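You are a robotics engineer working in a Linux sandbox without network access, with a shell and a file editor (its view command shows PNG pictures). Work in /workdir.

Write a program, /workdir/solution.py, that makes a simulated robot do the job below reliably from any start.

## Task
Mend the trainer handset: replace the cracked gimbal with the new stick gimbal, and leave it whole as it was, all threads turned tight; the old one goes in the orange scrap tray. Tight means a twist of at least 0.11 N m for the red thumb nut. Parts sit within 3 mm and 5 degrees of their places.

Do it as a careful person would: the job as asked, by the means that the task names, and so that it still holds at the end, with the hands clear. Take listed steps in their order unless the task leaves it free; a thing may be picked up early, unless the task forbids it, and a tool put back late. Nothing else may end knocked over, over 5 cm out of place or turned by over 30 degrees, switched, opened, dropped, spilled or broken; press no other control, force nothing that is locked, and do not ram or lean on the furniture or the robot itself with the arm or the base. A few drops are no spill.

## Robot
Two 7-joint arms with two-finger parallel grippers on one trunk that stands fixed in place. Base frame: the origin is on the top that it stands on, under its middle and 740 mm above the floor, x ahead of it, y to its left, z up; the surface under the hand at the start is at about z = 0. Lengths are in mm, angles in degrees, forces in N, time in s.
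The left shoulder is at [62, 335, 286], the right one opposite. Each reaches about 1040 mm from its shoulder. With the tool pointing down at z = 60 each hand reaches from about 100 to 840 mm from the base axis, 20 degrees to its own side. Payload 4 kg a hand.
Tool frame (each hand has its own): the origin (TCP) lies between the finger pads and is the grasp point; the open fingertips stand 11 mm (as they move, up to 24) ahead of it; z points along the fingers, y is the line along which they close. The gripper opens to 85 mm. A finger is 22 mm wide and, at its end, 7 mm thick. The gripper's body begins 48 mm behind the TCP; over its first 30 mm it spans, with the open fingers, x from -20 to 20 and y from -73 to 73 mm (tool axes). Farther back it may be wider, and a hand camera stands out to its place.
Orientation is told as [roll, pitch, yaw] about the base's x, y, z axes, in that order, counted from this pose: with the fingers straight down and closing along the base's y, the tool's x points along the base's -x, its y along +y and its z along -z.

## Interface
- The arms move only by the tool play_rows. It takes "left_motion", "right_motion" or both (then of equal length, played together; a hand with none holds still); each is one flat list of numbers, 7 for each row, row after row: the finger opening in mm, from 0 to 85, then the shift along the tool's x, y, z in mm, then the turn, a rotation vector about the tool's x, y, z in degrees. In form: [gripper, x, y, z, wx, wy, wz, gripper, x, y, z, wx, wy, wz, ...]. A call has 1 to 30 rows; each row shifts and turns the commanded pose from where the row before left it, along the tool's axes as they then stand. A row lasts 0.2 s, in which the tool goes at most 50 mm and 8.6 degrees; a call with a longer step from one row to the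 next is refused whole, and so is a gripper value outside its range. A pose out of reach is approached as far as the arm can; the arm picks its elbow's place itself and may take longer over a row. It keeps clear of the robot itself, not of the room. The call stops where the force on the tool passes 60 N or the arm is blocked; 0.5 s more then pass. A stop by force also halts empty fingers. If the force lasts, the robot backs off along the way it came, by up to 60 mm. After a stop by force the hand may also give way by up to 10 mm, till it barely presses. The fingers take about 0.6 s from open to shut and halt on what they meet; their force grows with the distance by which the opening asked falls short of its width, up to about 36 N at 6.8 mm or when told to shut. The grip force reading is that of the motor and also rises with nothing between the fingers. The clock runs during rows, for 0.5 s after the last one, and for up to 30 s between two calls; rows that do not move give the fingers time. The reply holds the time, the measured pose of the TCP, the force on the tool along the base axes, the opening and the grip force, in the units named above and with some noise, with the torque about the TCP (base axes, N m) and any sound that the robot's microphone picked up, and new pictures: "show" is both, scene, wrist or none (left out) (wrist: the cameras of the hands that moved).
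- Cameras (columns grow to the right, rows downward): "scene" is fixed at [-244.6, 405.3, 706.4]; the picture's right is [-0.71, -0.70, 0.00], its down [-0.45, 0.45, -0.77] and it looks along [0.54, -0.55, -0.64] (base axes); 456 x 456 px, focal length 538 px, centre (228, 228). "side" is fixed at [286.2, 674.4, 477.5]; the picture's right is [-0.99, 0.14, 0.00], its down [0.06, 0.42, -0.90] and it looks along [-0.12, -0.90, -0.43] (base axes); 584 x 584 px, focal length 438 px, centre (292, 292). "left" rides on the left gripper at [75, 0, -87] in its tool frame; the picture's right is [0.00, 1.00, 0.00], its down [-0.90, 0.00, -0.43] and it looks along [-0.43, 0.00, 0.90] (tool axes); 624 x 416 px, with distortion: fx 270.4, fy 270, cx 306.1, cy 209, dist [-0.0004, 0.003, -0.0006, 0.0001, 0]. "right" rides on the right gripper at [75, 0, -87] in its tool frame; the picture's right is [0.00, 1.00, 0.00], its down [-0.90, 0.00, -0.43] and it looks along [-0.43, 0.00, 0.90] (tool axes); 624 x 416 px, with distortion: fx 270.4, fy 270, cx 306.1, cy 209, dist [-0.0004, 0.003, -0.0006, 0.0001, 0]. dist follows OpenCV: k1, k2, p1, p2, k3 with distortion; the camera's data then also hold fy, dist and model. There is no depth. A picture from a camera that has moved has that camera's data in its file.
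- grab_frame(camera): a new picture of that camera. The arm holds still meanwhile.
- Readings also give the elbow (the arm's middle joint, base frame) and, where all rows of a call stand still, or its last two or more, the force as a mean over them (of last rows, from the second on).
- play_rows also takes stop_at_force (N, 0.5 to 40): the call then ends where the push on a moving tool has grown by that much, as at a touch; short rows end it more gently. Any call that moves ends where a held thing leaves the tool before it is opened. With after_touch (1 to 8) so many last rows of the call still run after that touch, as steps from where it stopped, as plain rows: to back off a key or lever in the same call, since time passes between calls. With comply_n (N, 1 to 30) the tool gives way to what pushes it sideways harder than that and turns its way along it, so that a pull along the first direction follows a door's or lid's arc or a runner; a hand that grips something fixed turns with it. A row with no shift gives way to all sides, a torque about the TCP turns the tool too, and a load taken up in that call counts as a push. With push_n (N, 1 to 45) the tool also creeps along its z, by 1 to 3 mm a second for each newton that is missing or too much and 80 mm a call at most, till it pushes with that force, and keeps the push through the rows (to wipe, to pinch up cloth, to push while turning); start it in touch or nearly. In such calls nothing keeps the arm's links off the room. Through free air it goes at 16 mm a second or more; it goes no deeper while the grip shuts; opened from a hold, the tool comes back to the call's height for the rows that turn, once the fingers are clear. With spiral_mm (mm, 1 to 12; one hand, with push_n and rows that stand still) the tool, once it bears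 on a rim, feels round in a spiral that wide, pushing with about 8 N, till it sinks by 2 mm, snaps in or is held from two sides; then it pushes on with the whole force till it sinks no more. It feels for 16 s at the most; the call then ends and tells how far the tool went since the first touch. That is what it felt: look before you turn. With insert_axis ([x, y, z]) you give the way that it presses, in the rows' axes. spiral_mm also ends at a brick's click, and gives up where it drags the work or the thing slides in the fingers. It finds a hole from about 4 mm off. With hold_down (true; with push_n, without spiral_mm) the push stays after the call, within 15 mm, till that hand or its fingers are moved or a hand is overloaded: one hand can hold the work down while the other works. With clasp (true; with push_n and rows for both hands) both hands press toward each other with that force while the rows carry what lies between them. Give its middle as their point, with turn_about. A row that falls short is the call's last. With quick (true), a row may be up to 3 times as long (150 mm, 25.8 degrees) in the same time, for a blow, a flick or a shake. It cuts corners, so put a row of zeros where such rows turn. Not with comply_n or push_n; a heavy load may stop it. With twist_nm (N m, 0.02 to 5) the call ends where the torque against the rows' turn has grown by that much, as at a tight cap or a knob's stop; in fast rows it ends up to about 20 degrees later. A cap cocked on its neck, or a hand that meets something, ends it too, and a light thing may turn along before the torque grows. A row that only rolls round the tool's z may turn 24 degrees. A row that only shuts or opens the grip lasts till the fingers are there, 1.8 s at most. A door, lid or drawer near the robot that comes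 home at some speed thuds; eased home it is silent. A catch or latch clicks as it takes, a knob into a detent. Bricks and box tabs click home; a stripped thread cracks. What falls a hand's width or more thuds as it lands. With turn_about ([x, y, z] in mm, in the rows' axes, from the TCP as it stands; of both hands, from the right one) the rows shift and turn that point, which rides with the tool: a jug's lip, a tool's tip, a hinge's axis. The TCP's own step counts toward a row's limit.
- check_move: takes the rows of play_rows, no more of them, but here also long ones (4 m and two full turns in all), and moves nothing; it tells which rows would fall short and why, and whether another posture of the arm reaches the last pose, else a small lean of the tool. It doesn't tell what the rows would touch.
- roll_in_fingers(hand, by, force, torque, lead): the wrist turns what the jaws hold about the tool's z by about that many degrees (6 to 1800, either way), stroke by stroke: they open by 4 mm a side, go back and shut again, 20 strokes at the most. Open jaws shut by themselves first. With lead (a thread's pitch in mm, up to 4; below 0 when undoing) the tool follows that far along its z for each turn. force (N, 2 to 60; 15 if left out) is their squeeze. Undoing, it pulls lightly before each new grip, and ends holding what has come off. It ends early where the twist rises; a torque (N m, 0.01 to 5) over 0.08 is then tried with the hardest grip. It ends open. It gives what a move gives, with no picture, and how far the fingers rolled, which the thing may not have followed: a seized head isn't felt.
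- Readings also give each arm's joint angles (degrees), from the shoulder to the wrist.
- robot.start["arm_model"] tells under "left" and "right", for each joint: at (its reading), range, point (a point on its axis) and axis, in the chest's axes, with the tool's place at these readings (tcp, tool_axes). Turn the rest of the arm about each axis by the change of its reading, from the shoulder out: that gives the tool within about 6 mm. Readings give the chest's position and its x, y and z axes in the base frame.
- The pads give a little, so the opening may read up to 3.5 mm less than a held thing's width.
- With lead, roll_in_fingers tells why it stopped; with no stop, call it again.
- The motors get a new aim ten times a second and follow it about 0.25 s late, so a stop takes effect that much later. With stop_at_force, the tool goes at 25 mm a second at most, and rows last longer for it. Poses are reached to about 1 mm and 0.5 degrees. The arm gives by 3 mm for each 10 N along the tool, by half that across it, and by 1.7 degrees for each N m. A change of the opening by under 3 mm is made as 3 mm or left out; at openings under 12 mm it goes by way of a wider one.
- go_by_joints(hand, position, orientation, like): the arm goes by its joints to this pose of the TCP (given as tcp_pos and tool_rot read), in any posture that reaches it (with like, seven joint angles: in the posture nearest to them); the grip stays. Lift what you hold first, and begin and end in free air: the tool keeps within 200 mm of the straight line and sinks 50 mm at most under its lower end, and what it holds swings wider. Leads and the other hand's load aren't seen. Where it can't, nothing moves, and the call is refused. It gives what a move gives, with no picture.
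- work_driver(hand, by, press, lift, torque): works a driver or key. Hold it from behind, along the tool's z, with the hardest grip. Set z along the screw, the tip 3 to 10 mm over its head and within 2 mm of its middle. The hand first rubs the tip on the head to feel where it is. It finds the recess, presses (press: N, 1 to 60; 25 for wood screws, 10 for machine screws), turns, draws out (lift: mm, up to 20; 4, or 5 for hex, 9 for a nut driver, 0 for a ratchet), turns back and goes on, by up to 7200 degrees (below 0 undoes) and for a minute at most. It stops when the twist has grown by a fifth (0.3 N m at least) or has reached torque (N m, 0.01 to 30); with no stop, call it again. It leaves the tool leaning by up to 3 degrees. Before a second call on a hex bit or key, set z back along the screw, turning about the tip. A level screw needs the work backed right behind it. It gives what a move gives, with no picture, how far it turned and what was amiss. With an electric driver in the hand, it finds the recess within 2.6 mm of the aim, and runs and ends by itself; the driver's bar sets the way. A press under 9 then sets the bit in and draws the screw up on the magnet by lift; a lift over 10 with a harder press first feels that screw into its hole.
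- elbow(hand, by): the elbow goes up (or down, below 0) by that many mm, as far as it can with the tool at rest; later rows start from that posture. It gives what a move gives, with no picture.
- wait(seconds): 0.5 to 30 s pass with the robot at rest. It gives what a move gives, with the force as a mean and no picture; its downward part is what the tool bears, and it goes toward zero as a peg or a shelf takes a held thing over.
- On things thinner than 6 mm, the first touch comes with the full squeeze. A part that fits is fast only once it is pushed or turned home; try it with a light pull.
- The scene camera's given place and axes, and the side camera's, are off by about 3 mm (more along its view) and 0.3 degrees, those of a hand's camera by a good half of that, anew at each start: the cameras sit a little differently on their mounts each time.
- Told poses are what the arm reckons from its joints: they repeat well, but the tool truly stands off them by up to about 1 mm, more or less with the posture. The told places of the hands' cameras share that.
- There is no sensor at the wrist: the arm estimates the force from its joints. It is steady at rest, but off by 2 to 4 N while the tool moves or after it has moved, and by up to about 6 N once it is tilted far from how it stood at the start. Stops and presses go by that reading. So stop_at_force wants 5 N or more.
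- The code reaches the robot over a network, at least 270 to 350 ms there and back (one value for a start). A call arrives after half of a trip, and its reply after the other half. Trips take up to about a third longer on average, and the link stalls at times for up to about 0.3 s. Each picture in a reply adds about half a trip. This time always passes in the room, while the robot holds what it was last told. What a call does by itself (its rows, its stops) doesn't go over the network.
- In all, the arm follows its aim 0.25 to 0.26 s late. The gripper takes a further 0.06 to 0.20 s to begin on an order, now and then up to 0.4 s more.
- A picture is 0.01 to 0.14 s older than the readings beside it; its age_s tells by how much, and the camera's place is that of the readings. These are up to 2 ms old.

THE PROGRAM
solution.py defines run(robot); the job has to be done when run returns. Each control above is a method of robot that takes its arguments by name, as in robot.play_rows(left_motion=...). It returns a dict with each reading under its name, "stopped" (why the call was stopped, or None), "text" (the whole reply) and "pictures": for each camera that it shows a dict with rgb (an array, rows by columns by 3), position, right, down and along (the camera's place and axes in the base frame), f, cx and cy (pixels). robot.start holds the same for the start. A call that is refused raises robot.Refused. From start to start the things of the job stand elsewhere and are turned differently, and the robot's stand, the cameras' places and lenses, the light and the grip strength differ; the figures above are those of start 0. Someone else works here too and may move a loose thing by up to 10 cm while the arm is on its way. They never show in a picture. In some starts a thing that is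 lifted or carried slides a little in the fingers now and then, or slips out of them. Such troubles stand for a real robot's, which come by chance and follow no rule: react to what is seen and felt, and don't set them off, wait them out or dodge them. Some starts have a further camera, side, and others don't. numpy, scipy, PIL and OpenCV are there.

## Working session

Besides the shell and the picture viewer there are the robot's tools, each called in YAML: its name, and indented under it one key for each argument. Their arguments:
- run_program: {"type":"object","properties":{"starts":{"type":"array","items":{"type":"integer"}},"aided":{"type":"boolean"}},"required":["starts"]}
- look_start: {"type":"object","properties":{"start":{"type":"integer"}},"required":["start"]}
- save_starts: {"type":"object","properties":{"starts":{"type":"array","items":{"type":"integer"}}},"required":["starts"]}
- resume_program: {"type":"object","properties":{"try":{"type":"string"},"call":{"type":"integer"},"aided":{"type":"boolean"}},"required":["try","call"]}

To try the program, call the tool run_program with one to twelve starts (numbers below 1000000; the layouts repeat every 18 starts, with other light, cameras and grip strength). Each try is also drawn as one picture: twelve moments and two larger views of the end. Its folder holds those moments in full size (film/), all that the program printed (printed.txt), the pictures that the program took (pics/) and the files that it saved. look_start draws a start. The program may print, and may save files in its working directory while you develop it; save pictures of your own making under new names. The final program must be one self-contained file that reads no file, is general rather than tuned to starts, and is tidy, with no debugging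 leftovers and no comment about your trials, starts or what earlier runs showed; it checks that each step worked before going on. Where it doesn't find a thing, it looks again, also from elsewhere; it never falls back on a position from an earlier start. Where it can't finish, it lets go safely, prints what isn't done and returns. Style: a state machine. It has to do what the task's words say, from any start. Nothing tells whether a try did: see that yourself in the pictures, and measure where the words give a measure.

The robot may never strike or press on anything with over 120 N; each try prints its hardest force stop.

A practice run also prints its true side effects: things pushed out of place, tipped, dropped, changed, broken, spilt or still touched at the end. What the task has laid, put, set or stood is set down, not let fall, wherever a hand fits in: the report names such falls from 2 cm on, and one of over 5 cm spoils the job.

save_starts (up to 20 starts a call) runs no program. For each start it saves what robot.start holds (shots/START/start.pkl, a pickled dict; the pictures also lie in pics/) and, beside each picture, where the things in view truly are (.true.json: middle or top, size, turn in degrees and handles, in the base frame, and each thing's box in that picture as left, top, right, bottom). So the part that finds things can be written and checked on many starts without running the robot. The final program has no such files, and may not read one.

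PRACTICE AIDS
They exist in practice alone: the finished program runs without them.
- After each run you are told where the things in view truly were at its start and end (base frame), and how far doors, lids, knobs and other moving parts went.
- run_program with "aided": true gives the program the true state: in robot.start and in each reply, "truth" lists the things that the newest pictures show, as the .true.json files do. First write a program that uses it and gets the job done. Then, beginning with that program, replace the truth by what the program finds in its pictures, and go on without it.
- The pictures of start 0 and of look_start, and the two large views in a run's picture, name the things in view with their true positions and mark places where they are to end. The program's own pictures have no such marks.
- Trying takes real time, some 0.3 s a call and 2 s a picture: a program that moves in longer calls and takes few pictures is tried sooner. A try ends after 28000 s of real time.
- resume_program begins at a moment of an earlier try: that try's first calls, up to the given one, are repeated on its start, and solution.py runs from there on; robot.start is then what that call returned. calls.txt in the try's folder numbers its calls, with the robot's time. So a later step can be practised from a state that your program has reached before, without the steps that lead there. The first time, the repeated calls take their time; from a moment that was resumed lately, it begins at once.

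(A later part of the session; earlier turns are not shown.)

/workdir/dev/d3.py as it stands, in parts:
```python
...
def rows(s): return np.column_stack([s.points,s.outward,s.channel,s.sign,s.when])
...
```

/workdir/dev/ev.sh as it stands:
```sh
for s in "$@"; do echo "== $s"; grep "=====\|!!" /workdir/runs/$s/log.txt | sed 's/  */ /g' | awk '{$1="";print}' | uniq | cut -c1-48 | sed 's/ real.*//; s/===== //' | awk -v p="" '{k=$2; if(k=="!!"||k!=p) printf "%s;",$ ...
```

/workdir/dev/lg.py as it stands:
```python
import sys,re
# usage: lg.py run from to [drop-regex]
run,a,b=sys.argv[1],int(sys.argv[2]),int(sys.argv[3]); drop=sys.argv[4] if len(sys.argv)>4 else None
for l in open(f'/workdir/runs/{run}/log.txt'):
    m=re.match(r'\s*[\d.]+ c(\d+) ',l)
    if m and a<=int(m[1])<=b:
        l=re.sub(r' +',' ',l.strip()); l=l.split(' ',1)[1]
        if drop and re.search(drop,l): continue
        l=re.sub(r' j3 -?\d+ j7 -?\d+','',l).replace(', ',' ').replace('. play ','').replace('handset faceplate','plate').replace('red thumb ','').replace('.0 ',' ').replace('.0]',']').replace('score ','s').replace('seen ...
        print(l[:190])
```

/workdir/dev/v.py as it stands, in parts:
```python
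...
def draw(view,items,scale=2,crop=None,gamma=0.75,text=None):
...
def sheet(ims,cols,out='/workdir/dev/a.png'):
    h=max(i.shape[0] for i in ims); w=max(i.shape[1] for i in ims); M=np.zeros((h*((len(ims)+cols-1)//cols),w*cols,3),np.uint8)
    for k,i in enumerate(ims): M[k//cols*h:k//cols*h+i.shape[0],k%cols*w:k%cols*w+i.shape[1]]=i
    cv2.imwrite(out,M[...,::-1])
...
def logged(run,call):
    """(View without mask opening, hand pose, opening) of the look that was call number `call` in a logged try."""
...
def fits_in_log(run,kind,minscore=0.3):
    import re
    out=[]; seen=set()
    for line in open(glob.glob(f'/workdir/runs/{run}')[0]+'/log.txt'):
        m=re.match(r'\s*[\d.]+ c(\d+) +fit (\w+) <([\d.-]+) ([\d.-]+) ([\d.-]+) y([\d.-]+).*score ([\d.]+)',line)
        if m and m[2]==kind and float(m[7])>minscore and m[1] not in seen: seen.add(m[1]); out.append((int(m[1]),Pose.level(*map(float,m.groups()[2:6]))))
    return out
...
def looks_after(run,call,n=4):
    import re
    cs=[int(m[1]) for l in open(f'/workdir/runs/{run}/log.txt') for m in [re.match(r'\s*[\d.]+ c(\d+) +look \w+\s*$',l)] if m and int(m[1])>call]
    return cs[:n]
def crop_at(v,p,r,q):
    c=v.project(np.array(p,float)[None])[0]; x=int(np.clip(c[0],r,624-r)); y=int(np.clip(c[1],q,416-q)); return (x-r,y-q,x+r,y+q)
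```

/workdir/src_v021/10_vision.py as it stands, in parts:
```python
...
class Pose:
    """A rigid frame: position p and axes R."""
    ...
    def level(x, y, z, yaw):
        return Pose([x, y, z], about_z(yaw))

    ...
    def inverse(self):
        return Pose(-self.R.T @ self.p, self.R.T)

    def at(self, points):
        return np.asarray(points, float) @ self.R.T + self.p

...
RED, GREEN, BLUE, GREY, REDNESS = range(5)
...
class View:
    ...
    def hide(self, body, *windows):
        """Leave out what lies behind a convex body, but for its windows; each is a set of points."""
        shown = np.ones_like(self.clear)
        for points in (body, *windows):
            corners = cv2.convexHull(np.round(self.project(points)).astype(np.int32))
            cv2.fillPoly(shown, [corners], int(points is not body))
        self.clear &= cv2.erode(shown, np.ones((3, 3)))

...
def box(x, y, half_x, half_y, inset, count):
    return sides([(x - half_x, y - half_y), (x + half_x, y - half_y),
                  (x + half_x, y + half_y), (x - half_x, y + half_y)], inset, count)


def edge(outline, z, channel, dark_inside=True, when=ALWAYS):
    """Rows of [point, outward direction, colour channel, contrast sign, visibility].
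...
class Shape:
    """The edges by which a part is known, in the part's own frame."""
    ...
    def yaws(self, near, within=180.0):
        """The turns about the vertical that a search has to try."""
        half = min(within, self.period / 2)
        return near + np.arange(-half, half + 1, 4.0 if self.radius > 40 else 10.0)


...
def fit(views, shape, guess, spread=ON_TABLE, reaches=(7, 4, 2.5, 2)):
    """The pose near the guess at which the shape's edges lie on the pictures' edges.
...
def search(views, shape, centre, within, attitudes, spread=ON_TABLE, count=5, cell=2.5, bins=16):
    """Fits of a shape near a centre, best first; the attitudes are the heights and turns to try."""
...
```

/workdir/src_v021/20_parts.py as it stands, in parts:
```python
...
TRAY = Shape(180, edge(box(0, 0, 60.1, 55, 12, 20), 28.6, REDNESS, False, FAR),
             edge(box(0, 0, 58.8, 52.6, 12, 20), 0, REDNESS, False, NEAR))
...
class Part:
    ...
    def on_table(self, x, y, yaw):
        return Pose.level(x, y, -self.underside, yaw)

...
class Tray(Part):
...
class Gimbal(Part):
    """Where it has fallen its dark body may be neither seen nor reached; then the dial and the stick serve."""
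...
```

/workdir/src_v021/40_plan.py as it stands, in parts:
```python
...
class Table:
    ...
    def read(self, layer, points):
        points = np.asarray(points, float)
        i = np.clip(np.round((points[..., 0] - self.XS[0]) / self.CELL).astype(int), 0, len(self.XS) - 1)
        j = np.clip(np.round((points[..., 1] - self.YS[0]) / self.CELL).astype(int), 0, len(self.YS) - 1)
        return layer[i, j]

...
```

```bash
cd /workdir; cat > dev/tight.py <<'EOF'
import re,glob,sys
# each bind of each tighten: twist read at the bind less that read after the jaws opened at the same pose
for f in sorted(glob.glob(f'/workdir/runs/{sys.argv[1]}_*/log.txt')):
    L=[re.sub(r' +',' ',l.strip()) for l in open(f)]; out=[]; rows=[]; on=False; cur=''; pend=None
    for l in L:
        if ' tighten ' in l: on=True; rows=[]; cur=''
        m=re.search(r'\. play .* M ([\d.-]+) w ([\d.]+)',l)
        if on and m:
            rows.append([float(m[1]),float(m[2]),None])
            if pend: cur+='%.2f (w%.1f a%.0f) '%(pend[0]-float(m[1]),pend[1],pend[2]); pend=None
        m=re.search(r'turned_along -> ([\d.-]+)',l)
        if on and m: rows[-1][2]=float(m[1])
        if on and 'drive -> True' in l: pend=rows[-1]
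        if on and (' sits ->' in l or '!!' in l): on=False; out.append(cur+l.split()[-1][0])
    print(f.split('/')[-2][4:],' | '.join(out))
EOF
python dev/tight.py 022
```

```text
start36 -0.07 (w20.3 a7) 0.20 (w20.7 a4) T | 0.15 (w20.3 a8) 0.34 (w20.7 a9) T
start37 0.37 (w20.9 a6) 0.15 (w20.9 a3) T | 0.24 (w22.1 a1) 0.34 (w20.4 a4) T
start38 0.12 (w20.3 a4) 0.11 (w21.6 a0) T | 0.12 (w20.3 a11) 0.16 (w22.1 a-0) T
start39 -0.09 (w20.4 a7) 0.23 (w21.8 a-0) T | 0.04 (w20.4 a4) 0.24 (w20.7 a4) T
start40 0.20 (w20.5 a10) 0.14 (w20.9 a4) T | 0.31 (w20.5 a7) 0.24 (w22.0 a0) T
start41 0.10 (w20.5 a9) 0.23 (w20.5 a10) T | 0.23 (w20.5 a6) 0.27 (w20.5 a9) T
start42 0.23 (w21.5 a0) 0.30 (w20.9 a4) T | -0.12 (w20.3 a6) 0.18 (w20.3 a3) T
start43 0.18 (w20.4 a6) 0.33 (w20.8 a6) T | 0.11 (w20.4 a10) 0.15 (w21.6 a3) T
start44 -0.01 (w20.4 a5) 0.27 (w20.7 a6) T | -0.05 (w20.4 a5) 0.21 (w20.7 a8) T
start45 0.32 (w20.8 a9) 0.22 (w21.7 a0) T | 0.14 (w20.5 a3) 0.12 (w22.0 a0) T
start46 0.13 (w20.4 a4) 0.16 (w21.6 a2) T | 0.08 (w20.4 a8) 0.21 (w21.6 a0) T
start47 0.13 (w20.4 a5) 0.25 (w21.6 a1) T | 0.14 (w20.4 a7) 0.23 (w21.6 a0) T
```

```bash
cd /workdir && grep -h "crack\b\|thud\|click" runs/022_*/log.txt | sed 's/.*j7 [-0-9]*//' | sort | uniq -c; bash dev/ev.sh 022_start38 022_start43 022_start37; n=$(grep -m1 "SCRAP_OLD" runs/022_start38/log.txt | sed 's/.* c\([0-9]*\) .*/\1/'); python dev/lg.py 022_start38 $n $((n+75)) '^c\d+ (l \d|r \d|look)' | cut -c1-150 | head -90
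```

```text
== 022_start38
 c0 SURVEY; c9 MAKE_ROOM; c25 INSPECT; c34 UNDO_NUTS; c334 LIFT_PLATE; c350 SCRAP_OLD; c370 !! the left arm has no way there: it found; c385 !! the scrap tray is not where it was; c415 FIT_NEW; c420 !! the new gimbal has moved; c461 FIT_PLATE; c481 DO_UP_NUTS; c738 PUT_BACK; c738 CHECK;
== 022_start43
 c0 SURVEY; c9 MAKE_ROOM; c25 INSPECT; c34 UNDO_NUTS; c315 LIFT_PLATE; c331 SCRAP_OLD; c352 FIT_NEW; c372 FIT_PLATE; c378 !! the faceplate is not where it was; c402 DO_UP_NUTS; c649 PUT_BACK; c649 CHECK;
== 022_start37
 c0 SURVEY; c9 MAKE_ROOM; c20 !! the left hand was stopped: stopped in ro; c32 INSPECT; c41 UNDO_NUTS; c344 LIFT_PLATE; c360 SCRAP_OLD; c380 FIT_NEW; c385 !! the new gimbal has moved; c407 FIT_PLATE; c427 DO_UP_NUTS; c710 PUT_BACK; c710 CHECK;
c350 fit PLATE <235.4 9.9 -38 y128.3> d [-0.3 -0.3 0. ] [ 0. 0. -0.2] s1.00 v1.00
c350 ===== SCRAP_OLD real 1206
c350 fetch cracked gimbal (<0 0 33.6 y0.0>,<3.8 0 35.2 y0 t10.0>,<-3.8 0 35.2 y0 t10.0>,<7.4 0 36.1 y0 t20.0>,<-7.4 0 36.1 y0 t20.0>,<10.8 0 36.2 y0 t
c350 plan -> (237.61,left,<-3.8 0 35.2 y180 t10.0>,<28.1 522.4 4 y-117.7>)
c350 plan -> (278.34,left,<-0 -10.8 36.2 y90 t30.0>,<28.1 522.4 4 y-162.7>)
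c350 plan -> (256.06,left,<-7.4 0 36.1 y180 t20.0>,<28.1 522.4 4 y-117.7>)
c350 plan -> (135.88,left,<-0 -7.4 36.1 y90 t20.0>,<28.1 522.4 4 y152.3>)
c350 plan -> (251.63,left,<-7.4 0 36.1 y180 t20.0>,<28.1 522.4 4 y-117.7>)
c350 plan -> (142.69,left,<-0 -7.4 36.1 y90 t20.0>,<28.1 522.4 4 y152.3>)
c350 plan -> (270.98,left,<3.8 -0 35.2 y180 t10.0>,<28.1 522.4 4 y62.3>)
c350 plan -> (203.42,left,<-0 -3.8 35.2 y90 t10.0>,<28.1 522.4 4 y152.3>)
c350 plan -> (191.02,left,<-3.8 0 35.2 y0 t10.0>,<28.1 522.4 4 y-117.7>)
c350 plan -> (222.93,left,<-3.8 0 35.2 y0 t10.0>,<28.1 522.4 4 y-117.7>)
c350 plan -> (188.66,left,<-0 -3.8 35.2 y90 t10.0>,<28.1 522.4 4 y152.3>)
c350 plan -> (242.33,left,<-3.8 0 35.2 y180 t10.0>,<28.1 522.4 4 y-117.7>)
c350 plan -> (158.10,left,<-0 -3.8 35.2 y90 t10.0>,<28.1 522.4 4 y152.3>)
c350 plan -> (253.26,right,<0 0 33.6 y180.0>,<355 -125 -0 y96.8>)
c350 pick_up cracked gimbal (253.26,right,<0 0 33.6 y180.0>,<355 -125 -0 y96.8>)
c350 approach right cracked gimbal <0 0 33.6 y180.0>
c350 travel right <234.9 305.4 150 y-43.4>
c351 . go_b r 0 [234.5 305.3 149.4] [-0.2 0 -43.6] F [-0.4 1.7 1] M 0.1 w 32.0
c352 r 1 [234.8 305.2 149.6] [-0.2 0 -43.1] F [0.2 0.7 0.2] M 0.04 w 62.4
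c353 fit BODY <269.1 273.3 0 y136.6> d [ 0.1 -0.2 0. ] [ 0. 0. -0.] s0.95 v0.92
c354 r 17 [12] [235.2 305.4 69.2] [-0.2 0 -43.2] F [-0.2 1.9 0.7] M 0.18 w 62.1
c355 fit BODY <269.2 273.2 0 y136.6> d [-0.2 0. 0. ] [0. 0. 0.] s0.93 v0.72
c356 r 1 [12] [235.2 305.6 69.6] [-0.2 0 -43.2] F [-0.3 1.9 0.6] M 0.18 w 62.1
c357 r 5 [12] [234.6 305.4 47.2] [-0.2 0 -43.1] F [0.2 0.6 0.7] M 0.04 w 62.1
c358 r 1 [235.2 306 48.1] [-0.1 0 -43.6] F [-1.1 1.1 1.5] M 0.02 w 48.0
c359 fit GIMBAL <234.9 306.2 14.6 y136.4> d [ 0.4 -0. 0.1] [-0.1 -0.2 -0. ] s0.72 v0.78
c359 set_down <355 -125 -0 y96.8>
c359 carry <355 -125 -0 y96.8>
c360 r 9 [235.1 305.5 101.6] [-0.1 0 -43.6] F [-1.3 0.9 -2] M 0.07 w 48.0
c361 r 25 [355.1 -125 47.5] [-0.1 0.1 -83.1] F [-0.6 0.5 -0.5] M 0.02 w 48.0
c361 lower <355 -125 -0 y96.8>
c362 r 13 [6] [355.2 -124.5 34.2] [-0.1 0.1 -83.1] F [-0.3 1.2 0.7] M 0.16 w 48 STOP stopped in row 11 (right hand): the force on the tool changed by 
c362 lower -> 0.60
c362 release <355 -125 -0 y96.8>
c363 r 1 [355.2 -124.5 34.2] [-0.1 0.1 -83.1] F [-0.3 1.2 0.5] M 0.17 w 62.1
c364 r 4 [355 -124.9 56.2] [-0.1 0.1 -83.1] F [-0.1 2.5 -0.7] M -0.06 w 62.1
c365 r 4 [354.7 -125.3 150.7] [0 0.2 -83.1] F [-1 1.7 -1.6] M -0.04 w 62.1
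c366 fit GIMBAL <355 -124.5 0 y97.5> d [ 0.5 -0.1 0. ] [0. 0. 0.7] s0.95 v0.97
c366 plan -> (141.44,left,<-7.4 0 36.1 y0 t20.0>,<28.1 522.4 4 y-117.7>)
c366 pick_up cracked gimbal (141.44,left,<-7.4 0 36.1 y0 t20.0>,<28.1 522.4 4 y-117.7>)
c366 approach left cracked gimbal <-7.4 0 36.1 y0 t20.0>
c366 travel left <356 -131.8 150 y97.5 t20.0>
c367 . go_b r 0 [267.7 -73.5 370.7] [0.1 0 -129.5] F [-0.7 2.5 -1.6] M -0.05 w 62.1
c368 . go_b r 0 [298.3 -38 661.2] [-0.2 33 -129.5] F [0 0.8 -2.6] M -0.28 w 62.1
c369 . go_b l 0 [335.8 511 369.6] [-0.1 0.1 -168] F [0.4 1.2 0.4] M -0.12 w 85.1
c370 . go_b l 0 [218.5 40.9 370.4] [0 0 97.4] F [0.6 -0.7 0.2] M -0.03 w 85.1
c370 !! the left arm has no way there: it found no way there; nothing moved
c370 !! the left arm has no way there: it found no way there; nothing moved
c370 !! the left arm has no way there: it found no way there; nothing moved
c370 !! the left arm has no way there: it found no way there; nothing moved
c370 recover
c370 ===== SCRAP_OLD real 1266
c370 fetch cracked gimbal (<0 0 33.6 y0.0>,<3.8 0 35.2 y0 t10.0>,<-3.8 0 35.2 y0 t10.0>,<7.4 0 36.1 y0 t20.0>,<-7.4 0 36.1 y0 t20.0>,<10.8 0 36.2 y0 t
c370 plan -> (116.44,left,<-7.4 0 36.1 y0 t20.0>,<28.1 522.4 4 y-117.7>)
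c370 pick_up cracked gimbal (116.44,left,<-7.4 0 36.1 y0 t20.0>,<28.1 522.4 4 y-117.7>)
c370 approach left cracked gimbal <-7.4 0 36.1 y0 t20.0>
c370 travel left <356 -131.8 150 y97.5 t20.0>
c371 . go_b l 0 [218.7 41 370.3] [0 0 97.4] F [0.6 -0.7 0.2] M -0.01 w 85.1
c372 . go_b l 0 [218.7 41 370.3] [0 0 97.4] F [0.7 -0.7 0.2] M -0.01 w 85.1
c373 . go_b l 0 [356.2 -132.1 149.9] [-0.3 -19.9 97.4] F [1.5 0.6 1.3] M 0.05 w 85.1
c374 l 1 [356.3 -131.6 150.5] [0.3 -19.9 97.2] F [0.1 0.1 0] M -0.04 w 62.4
c375 fit GIMBAL <355.6 -123.6 0 y97.3> d [ 0.9 -0.6 0. ] [ 0. 0. -0.1] s0.97 v0.97
c376 l 19 [12] [356.7 -130.5 57.9] [-0.1 -20 97.4] F [2 -0.4 -0.1] M 0.08 w 62.4
c377 fit GIMBAL <355 -123.3 0 y97.3> d [0.4 0.5 0. ] [ 0. 0. -0.] s0.97 v1.00
c378 l 1 [12] [356.2 -130.8 58.1] [-0.3 -20 97.4] F [1.4 0.3 -0.3] M 0.16 w 62.4
c379 l 5 [12] [356.2 -130.9 35.8] [-0.2 -20.1 97.4] F [1.5 -2.4 0.9] M 0.11 w 62.4
c380 l 1 [356.2 -130.9 36.2] [-0.2 -20 97.4] F [1.4 -2.3 1] M 0.14 w 48.0
c381 fit GIMBAL <355.7 -125.4 2.7 y97.3> d [-1.9 -0.1 2.5] [-0. -0.1 0. ] s0.96 v0.78
c381 fetch -> (116.44,left,<-7.4 0 36.1 y0 t20.0>,<28.1 522.4 4 y-117.7>)
c381 bring_over scrap tray <0 0 4 y-135.0> 32
c381 carry <28.1 522.4 4 y-117.7>
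c382 l 3 [355.9 -130 50.3] [-0.2 -20 97.4] F [0.5 -0.3 -0.8] M -0.15 w 48.0
c383 l 30 [301 293.1 116.5] [0.2 -19.8 164] F [0.7 -1 -0.5] M -0.05 w 48.0
c384 l 24 [31.4 528.7 79.7] [-0.1 -20.1 -117.7] F [-0.9 -0.2 -0.1] M 0.29 w 48.0
c385 fit GIMBAL <28.8 524.9 46.8 y-117.7> d [-1. -0.3 0.6] [-0. 0. 0.] s1.00 v0.78
c385 fit TRAY <27.1 525.8 0 y17.1> d [0. 3.5 0. ] [ 0. 0. -0.2] s0.45 v0.39
c385 spot scrap tray (.) [ 28.1 522.4 0. ] 140.00
c385 spot -> False
c385 !! the scrap tray is not where it was
c385 recover
c386 l 1 [31.7 528.8 79.7] [-0.2 -20.1 -117.8] F [-0.6 -0.3 -0.3] M 0.3 w 48.0
c386 park [ 31.7 528.8 79.7]
c386 plan -> (96.20,left,<-7.4 0 36.1 y0 t20.0>,<25 685 -0 y-121.7>)
c386 set_down <25 685 -0 y-121.7>
c386 carry <25 685 -0 y-121.7>
c387 l 1 [31.7 528.8 79.7] [-0.2 -20.1 -117.8] F [-0.7 -0.2 -0.3] M 0.32 w 48.0
c388 l 10 [29 691 49.3] [0.1 -20.3 -121.5] F [0.1 -1 -1.3] M -0.09 w 48.0
```

```bash
cd /workdir && cat > dev/tumbled.py <<'EOF'
exec(open('/workdir/dev/v.py').read())
SAMPLES=[('021_start19',473,'g',(377,60,24)),('021_start23',426,'g',(332,-130,24)),('021_start27',404,'g',(269,-10,19)),('021_start35',516,'g',(258,-185,24)),('021_start30',504,'g',(517,179,20)),
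('021_start26',150,'n',(208,125,10)),('021_start28',311,'n',(328,-109,10)),('021_start31',333,'n',(371,98,34)),('021_start20',884,'n',(219,222,10)),('021_start35',351,'n',(192,34,7)),('021_start21',170,'n',(33,186,10))]
def sample_views(run,call,n=4): return [logged(run,c)[0] for c in looks_after(run,call,n)]
EOF
cat > /tmp/a.py <<'EOF'
exec(open('/workdir/dev/tumbled.py').read())
ims=[]
for run,call,k,p in SAMPLES[:5]:
    for v in sample_views(run,call):
        ims.append(draw(v,[],2,crop_at(v,p,70,55),text=run[4:]))
sheet(ims,4)
EOF
python /tmp/a.py
```

```text
(no output)
```

View /workdir/dev/a.png

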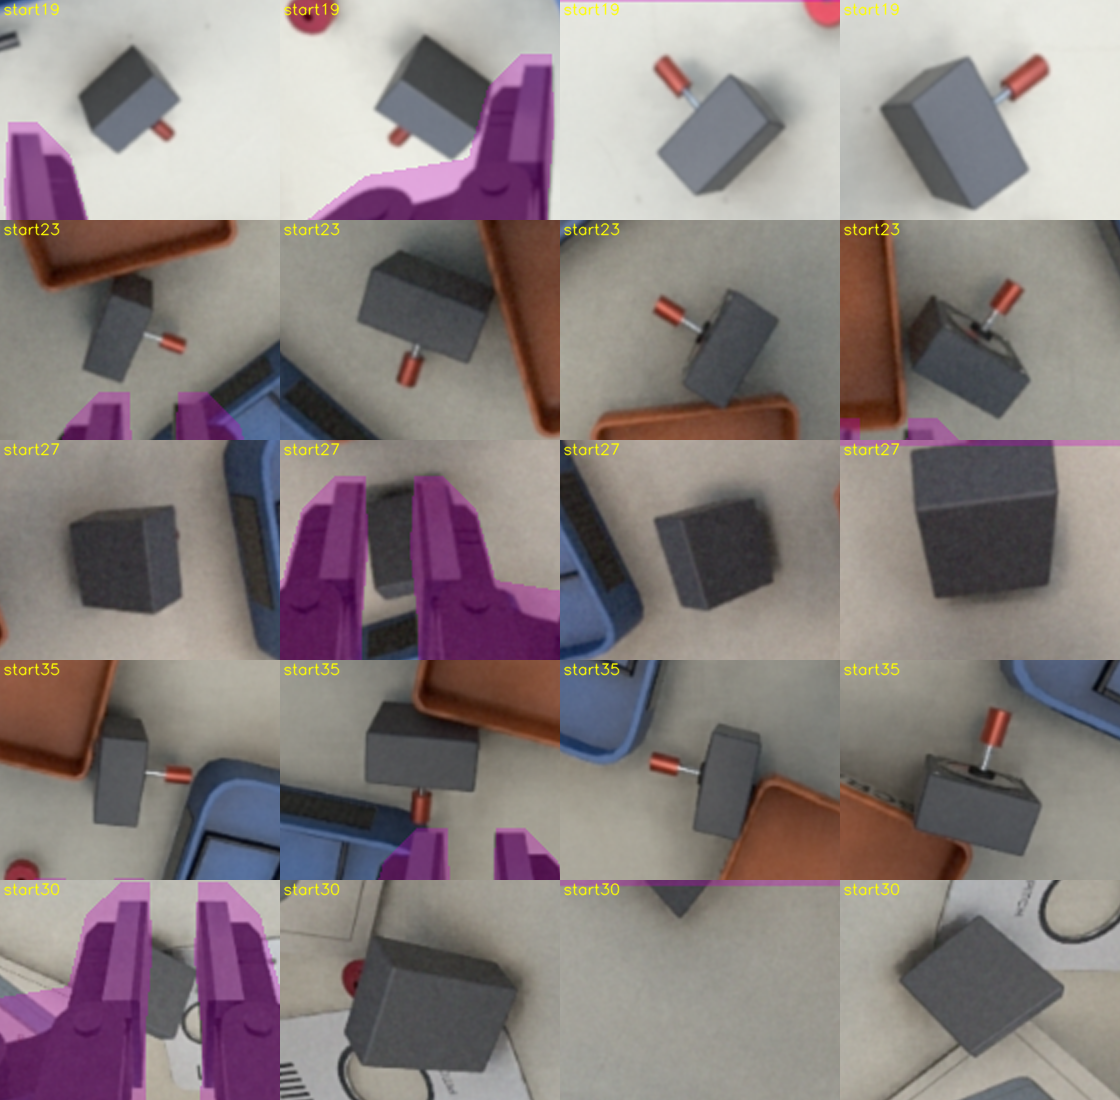

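```bash
cd /workdir && cat > /tmp/a.py <<'EOF'
exec(open('/workdir/dev/tumbled.py').read())
ims=[]
for run,call,k,p in SAMPLES[5:]:
    for v in sample_views(run,call):
        ims.append(draw(v,[],4,crop_at(v,p,30,21),text=run[4:]))
sheet(ims,4)
EOF
python /tmp/a.py
```

```text
(no output)
```

View /workdir/dev/a.png

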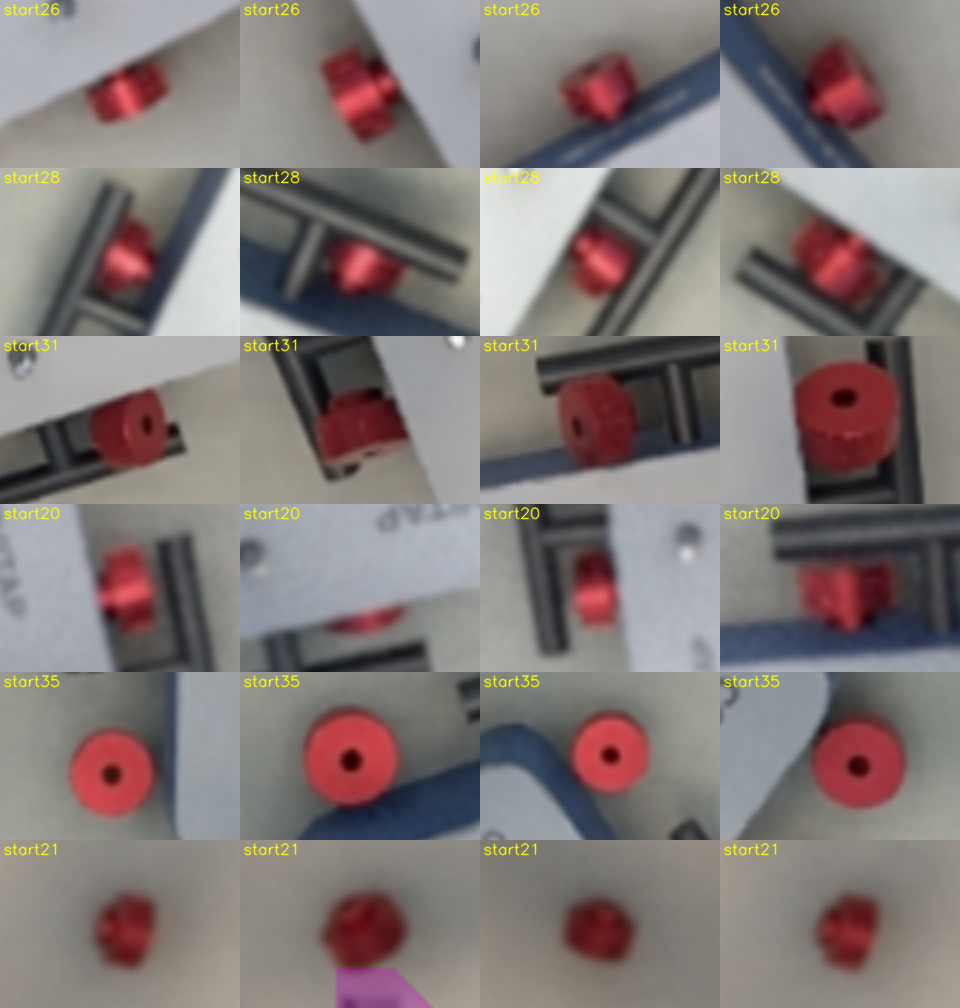

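```bash
cd /workdir && cat dev/t_fits.py; grep "spot scrap\|fit TRAY" runs/022_*/log.txt | sed 's/  */ /g' | grep "fit TRAY" | awk -F: '{if($1!=p)print; p=$1}' | cut -c10-140; cat > /tmp/a.py <<'EOF'
exec(open('/workdir/dev/v.py').read())
v,pose,w=logged('022_start38',385)
g=Gimbal('g'); P=Pose.level(28.8,524.9,46.8,-117.7); v.hide(P.at(g.hull))
t=Tray('t')
for f in search([v],TRAY,np.array([28,522,0]),140,[t.on_table(0,0,y) for y in TRAY.yaws(17)]): print(f.pose.p,f.pose.yaw,f.score,f.seen)
f=fit([v],TRAY,Pose.level(43,521,0,17)); print(f.pose.p,f.pose.yaw,f.score,f.seen)
f=fit([v],TRAY,Pose.level(43,521,0,107)); print(f.pose.p,f.pose.yaw,f.score,f.seen)
ims=[draw(v,[(TRAY,f.pose)],1)]
# aerial
H=fits_in_log('022_start41','CLOSED')
vs=[logged('022_start41',c)[0] for c in looks_after('022_start41',[int(l.split()[1][1:]) for l in open('runs/022_start41/log.txt') if '== CHECK' in l][0])]
hp=H[-1][1]
def build(x): return Shape(360,edge(box(0,x[0],x[1],x[2],2,10),x[3],GREY))
for z in (20,24,28,32):
    sh=build([93,38,3.5,z]); f=fit(vs,sh,hp,(3,3,5,0,0,0)); print(z,(hp.inverse()@f.pose).p+[0,93,z],f.score)
ims.append(draw(vs[1],[(sh,f.pose)],1))
sheet(ims,2)
EOF
python /tmp/a.py
```

```text
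# re-run logged fits with the current vision code; prints low scores per kind
exec(open('/workdir/dev/v.py').read())
import re
from multiprocessing import Pool
def one(d):
    out=[]; last={}; mount={}; k=-1; hide=False; held=None
    files=[f for f in sorted(glob.glob(d+'/pics/*.png'),key=lambda f:int(f.split('/')[-1].split('_')[0])) if '/000_' not in f]
    for line in open(d+'/log.txt'):
        m=re.match(r'\s*[\d.]+ c(\d+) +\. \w+ (\w) \d+ .* w ([\d.-]+)',line)
        if m: last[m[2]]=float(m[3]); 
        m=re.search(r'calibrate (\[.*?\])',line)
        if m: mount[h]=np.array(eval(m[1]))
        if 'look_past_load' in line: hide=True
        m=re.match(r'\s*[\d.]+ c(\d+) +look (\w+)\s*$',line)
        if m: k+=1; h=m[2]; v=None; n=0; held=hide; hide=False
        m=re.match(r'\s*[\d.]+ c(\d+) +fit (\w+) <([\d.-]+) ([\d.-]+) ([\d.-]+) y([\d.-]+)( t[\d.]+)?> d \[(.*?)\] \[(.*?)\] score ([\d.]+)',line)
        if m and float(m[10])>0.55 and not (m[2]=='CLOSED' and k%4):
            if v is None: v=View(pic_of(files[k]),last.get(h[0],85),mount.get(h))
            p=Pose.level(*map(float,m.groups()[2:6])); kind=m[2]
            shapes=[open_body(*s) for s in ((1,-1),(1,),(-1,))] if kind=='BODY' else [dict(CLOSED=CLOSED_BODY,PLATE=PLATE,NUT=NUT,GIMBAL=GIMBAL,TRAY=TRAY,DIAL=DIAL)[kind]]
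            flat_=abs(p.p[2])<0.05 or abs(p.p[2]+38)<0.05
            f=max((fit([v],s,p,ON_TABLE if flat_ else IN_SPACE) for s in shapes),key=lambda f:f.score)
            out.append((kind+('' if flat_ else '3d')+('_past' if held and n else '')+('' if h in mount else '_raw'),d.split('start')[-1]+':'+m[1],float(m[10]),f.score,flat(f.pose.p-p.p),abs(wrap(f.pose.yaw-p.yaw)),f.seen))
            if held and n==0:
                part=dict(PLATE=Plate,NUT=Nut,GIMBAL=Gimbal)[kind](''); v.hide(p.at(part.hull),*map(p.at,part.windows))
            n+=1
    return out
if __name__=='__main__':
    R=sum(Pool(8).map(one,glob.glob('/workdir/runs/'+sys.argv[1]+'_*')),[])
    for kind in sorted({r[0] for r in R}):
        r=sorted((x for x in R if x[0]==kind),key=lambda x:x[3])
        print('%-18s n%3d old min %.2f med %.2f | new med %.2f'%(kind,len(r),min(x[2] for x in r),np.median([x[2] for x in r]),np.median([x[3] for x in r])),' '.join('%s=%.2f'%(x[1],x[3]) for x in r[:3]),'| dmax %.1f yaw %.1f seen %.2f'%(max(x[4] for x in r),max(x[5] for x in r),min(x[6] for x in r)))
start36/log.txt: 665.8 c403 fit TRAY <335.2 -307.2 0.0 y-79.0> d [-0. 0.3 0. ] [0. 0. 0.1] score 1.00 seen 0.34
start37/log.txt: 628.8 c372 fit TRAY <221.3 -294.5 0.0 y51.9> d [2.7 0.7 0. ] [ 0. 0. -0.4] score 1.00 seen 0.62
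start38/log.txt: 647.8 c385 fit TRAY <27.1 525.8 0.0 y17.1> d [0. 3.5 0. ] [ 0. 0. -0.2] score 0.45 seen 0.39
start39/log.txt: 583.2 c346 fit TRAY <186.1 -191.5 0.0 y-69.4> d [-0. 0.9 0. ] [0. 0. 0.] score 1.00 seen 0.35
start40/log.txt: 546.2 c327 fit TRAY <190.3 -170.3 0.0 y-59.7> d [-0.2 0. 0. ] [0. 0. 0.] score 1.00 seen 0.62
start41/log.txt: 551.7 c322 fit TRAY <316.7 -224.3 0.0 y86.5> d [-0. 0.3 0. ] [0. 0. 0.3] score 1.00 seen 0.36
start42/log.txt: 599.3 c374 fit TRAY <482.9 -367.5 0.0 y-73.4> d [-3.6 -3.8 0. ] [ 0. 0. -0.5] score 1.00 seen 0.62
start43/log.txt: 604.9 c344 fit TRAY <293.3 -250.1 0.0 y-52.0> d [-0. -2.1 0. ] [ 0. 0. -0.2] score 1.00 seen 0.36
start44/log.txt: 567.4 c324 fit TRAY <250.4 -179.9 0.0 y-61.6> d [0. 0. 0.] [0. 0. 0.] score 0.00 seen 0.65
start45/log.txt: 566.9 c360 fit TRAY <219.0 -150.2 0.0 y85.8> d [-0. -0.3 0. ] [ 0. 0. -0.1] score 1.00 seen 0.35
start46/log.txt: 592.8 c346 fit TRAY <253.9 -327.2 0.0 y-80.6> d [-1.2 3. 0. ] [0. 0. 0.1] score 1.00 seen 0.61
start47/log.txt: 643.8 c387 fit TRAY <340.8 -346.0 0.0 y67.4> d [-3.1 1.8 0. ] [ 0. 0. -0.1] score 1.00 seen 0.64
[ 45.27 525.23   0.  ] 107.32429428260124 0.5 0.425
[ 30.22 520.41   0.  ] 107.30071689633502 0.2978723404255319 0.5875
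[ 41.99 512.71   0.  ] 17.469823862496504 0.29411764705882354 0.425
[ 55.5 474.5   0. ] 19.0 0.0 0.35
[ 13. 522.   0.] 19.0 0.0 0.4125
[ 47.97 515.17   0.  ] 17.350152993353724 0.2727272727272727 0.6875
[ 42.39 521.52   0.  ] 107.27263970641127 1.0 0.4125
20 [ 0.74 93.52 17.23] 0.4552238805970149
24 [ 0.67 93.49 17.39] 0.44029850746268656
28 [-3.53 92.45 26.77] 0.5177304964539007
32 [-3.54 92.47 26.78] 0.5211267605633803
```

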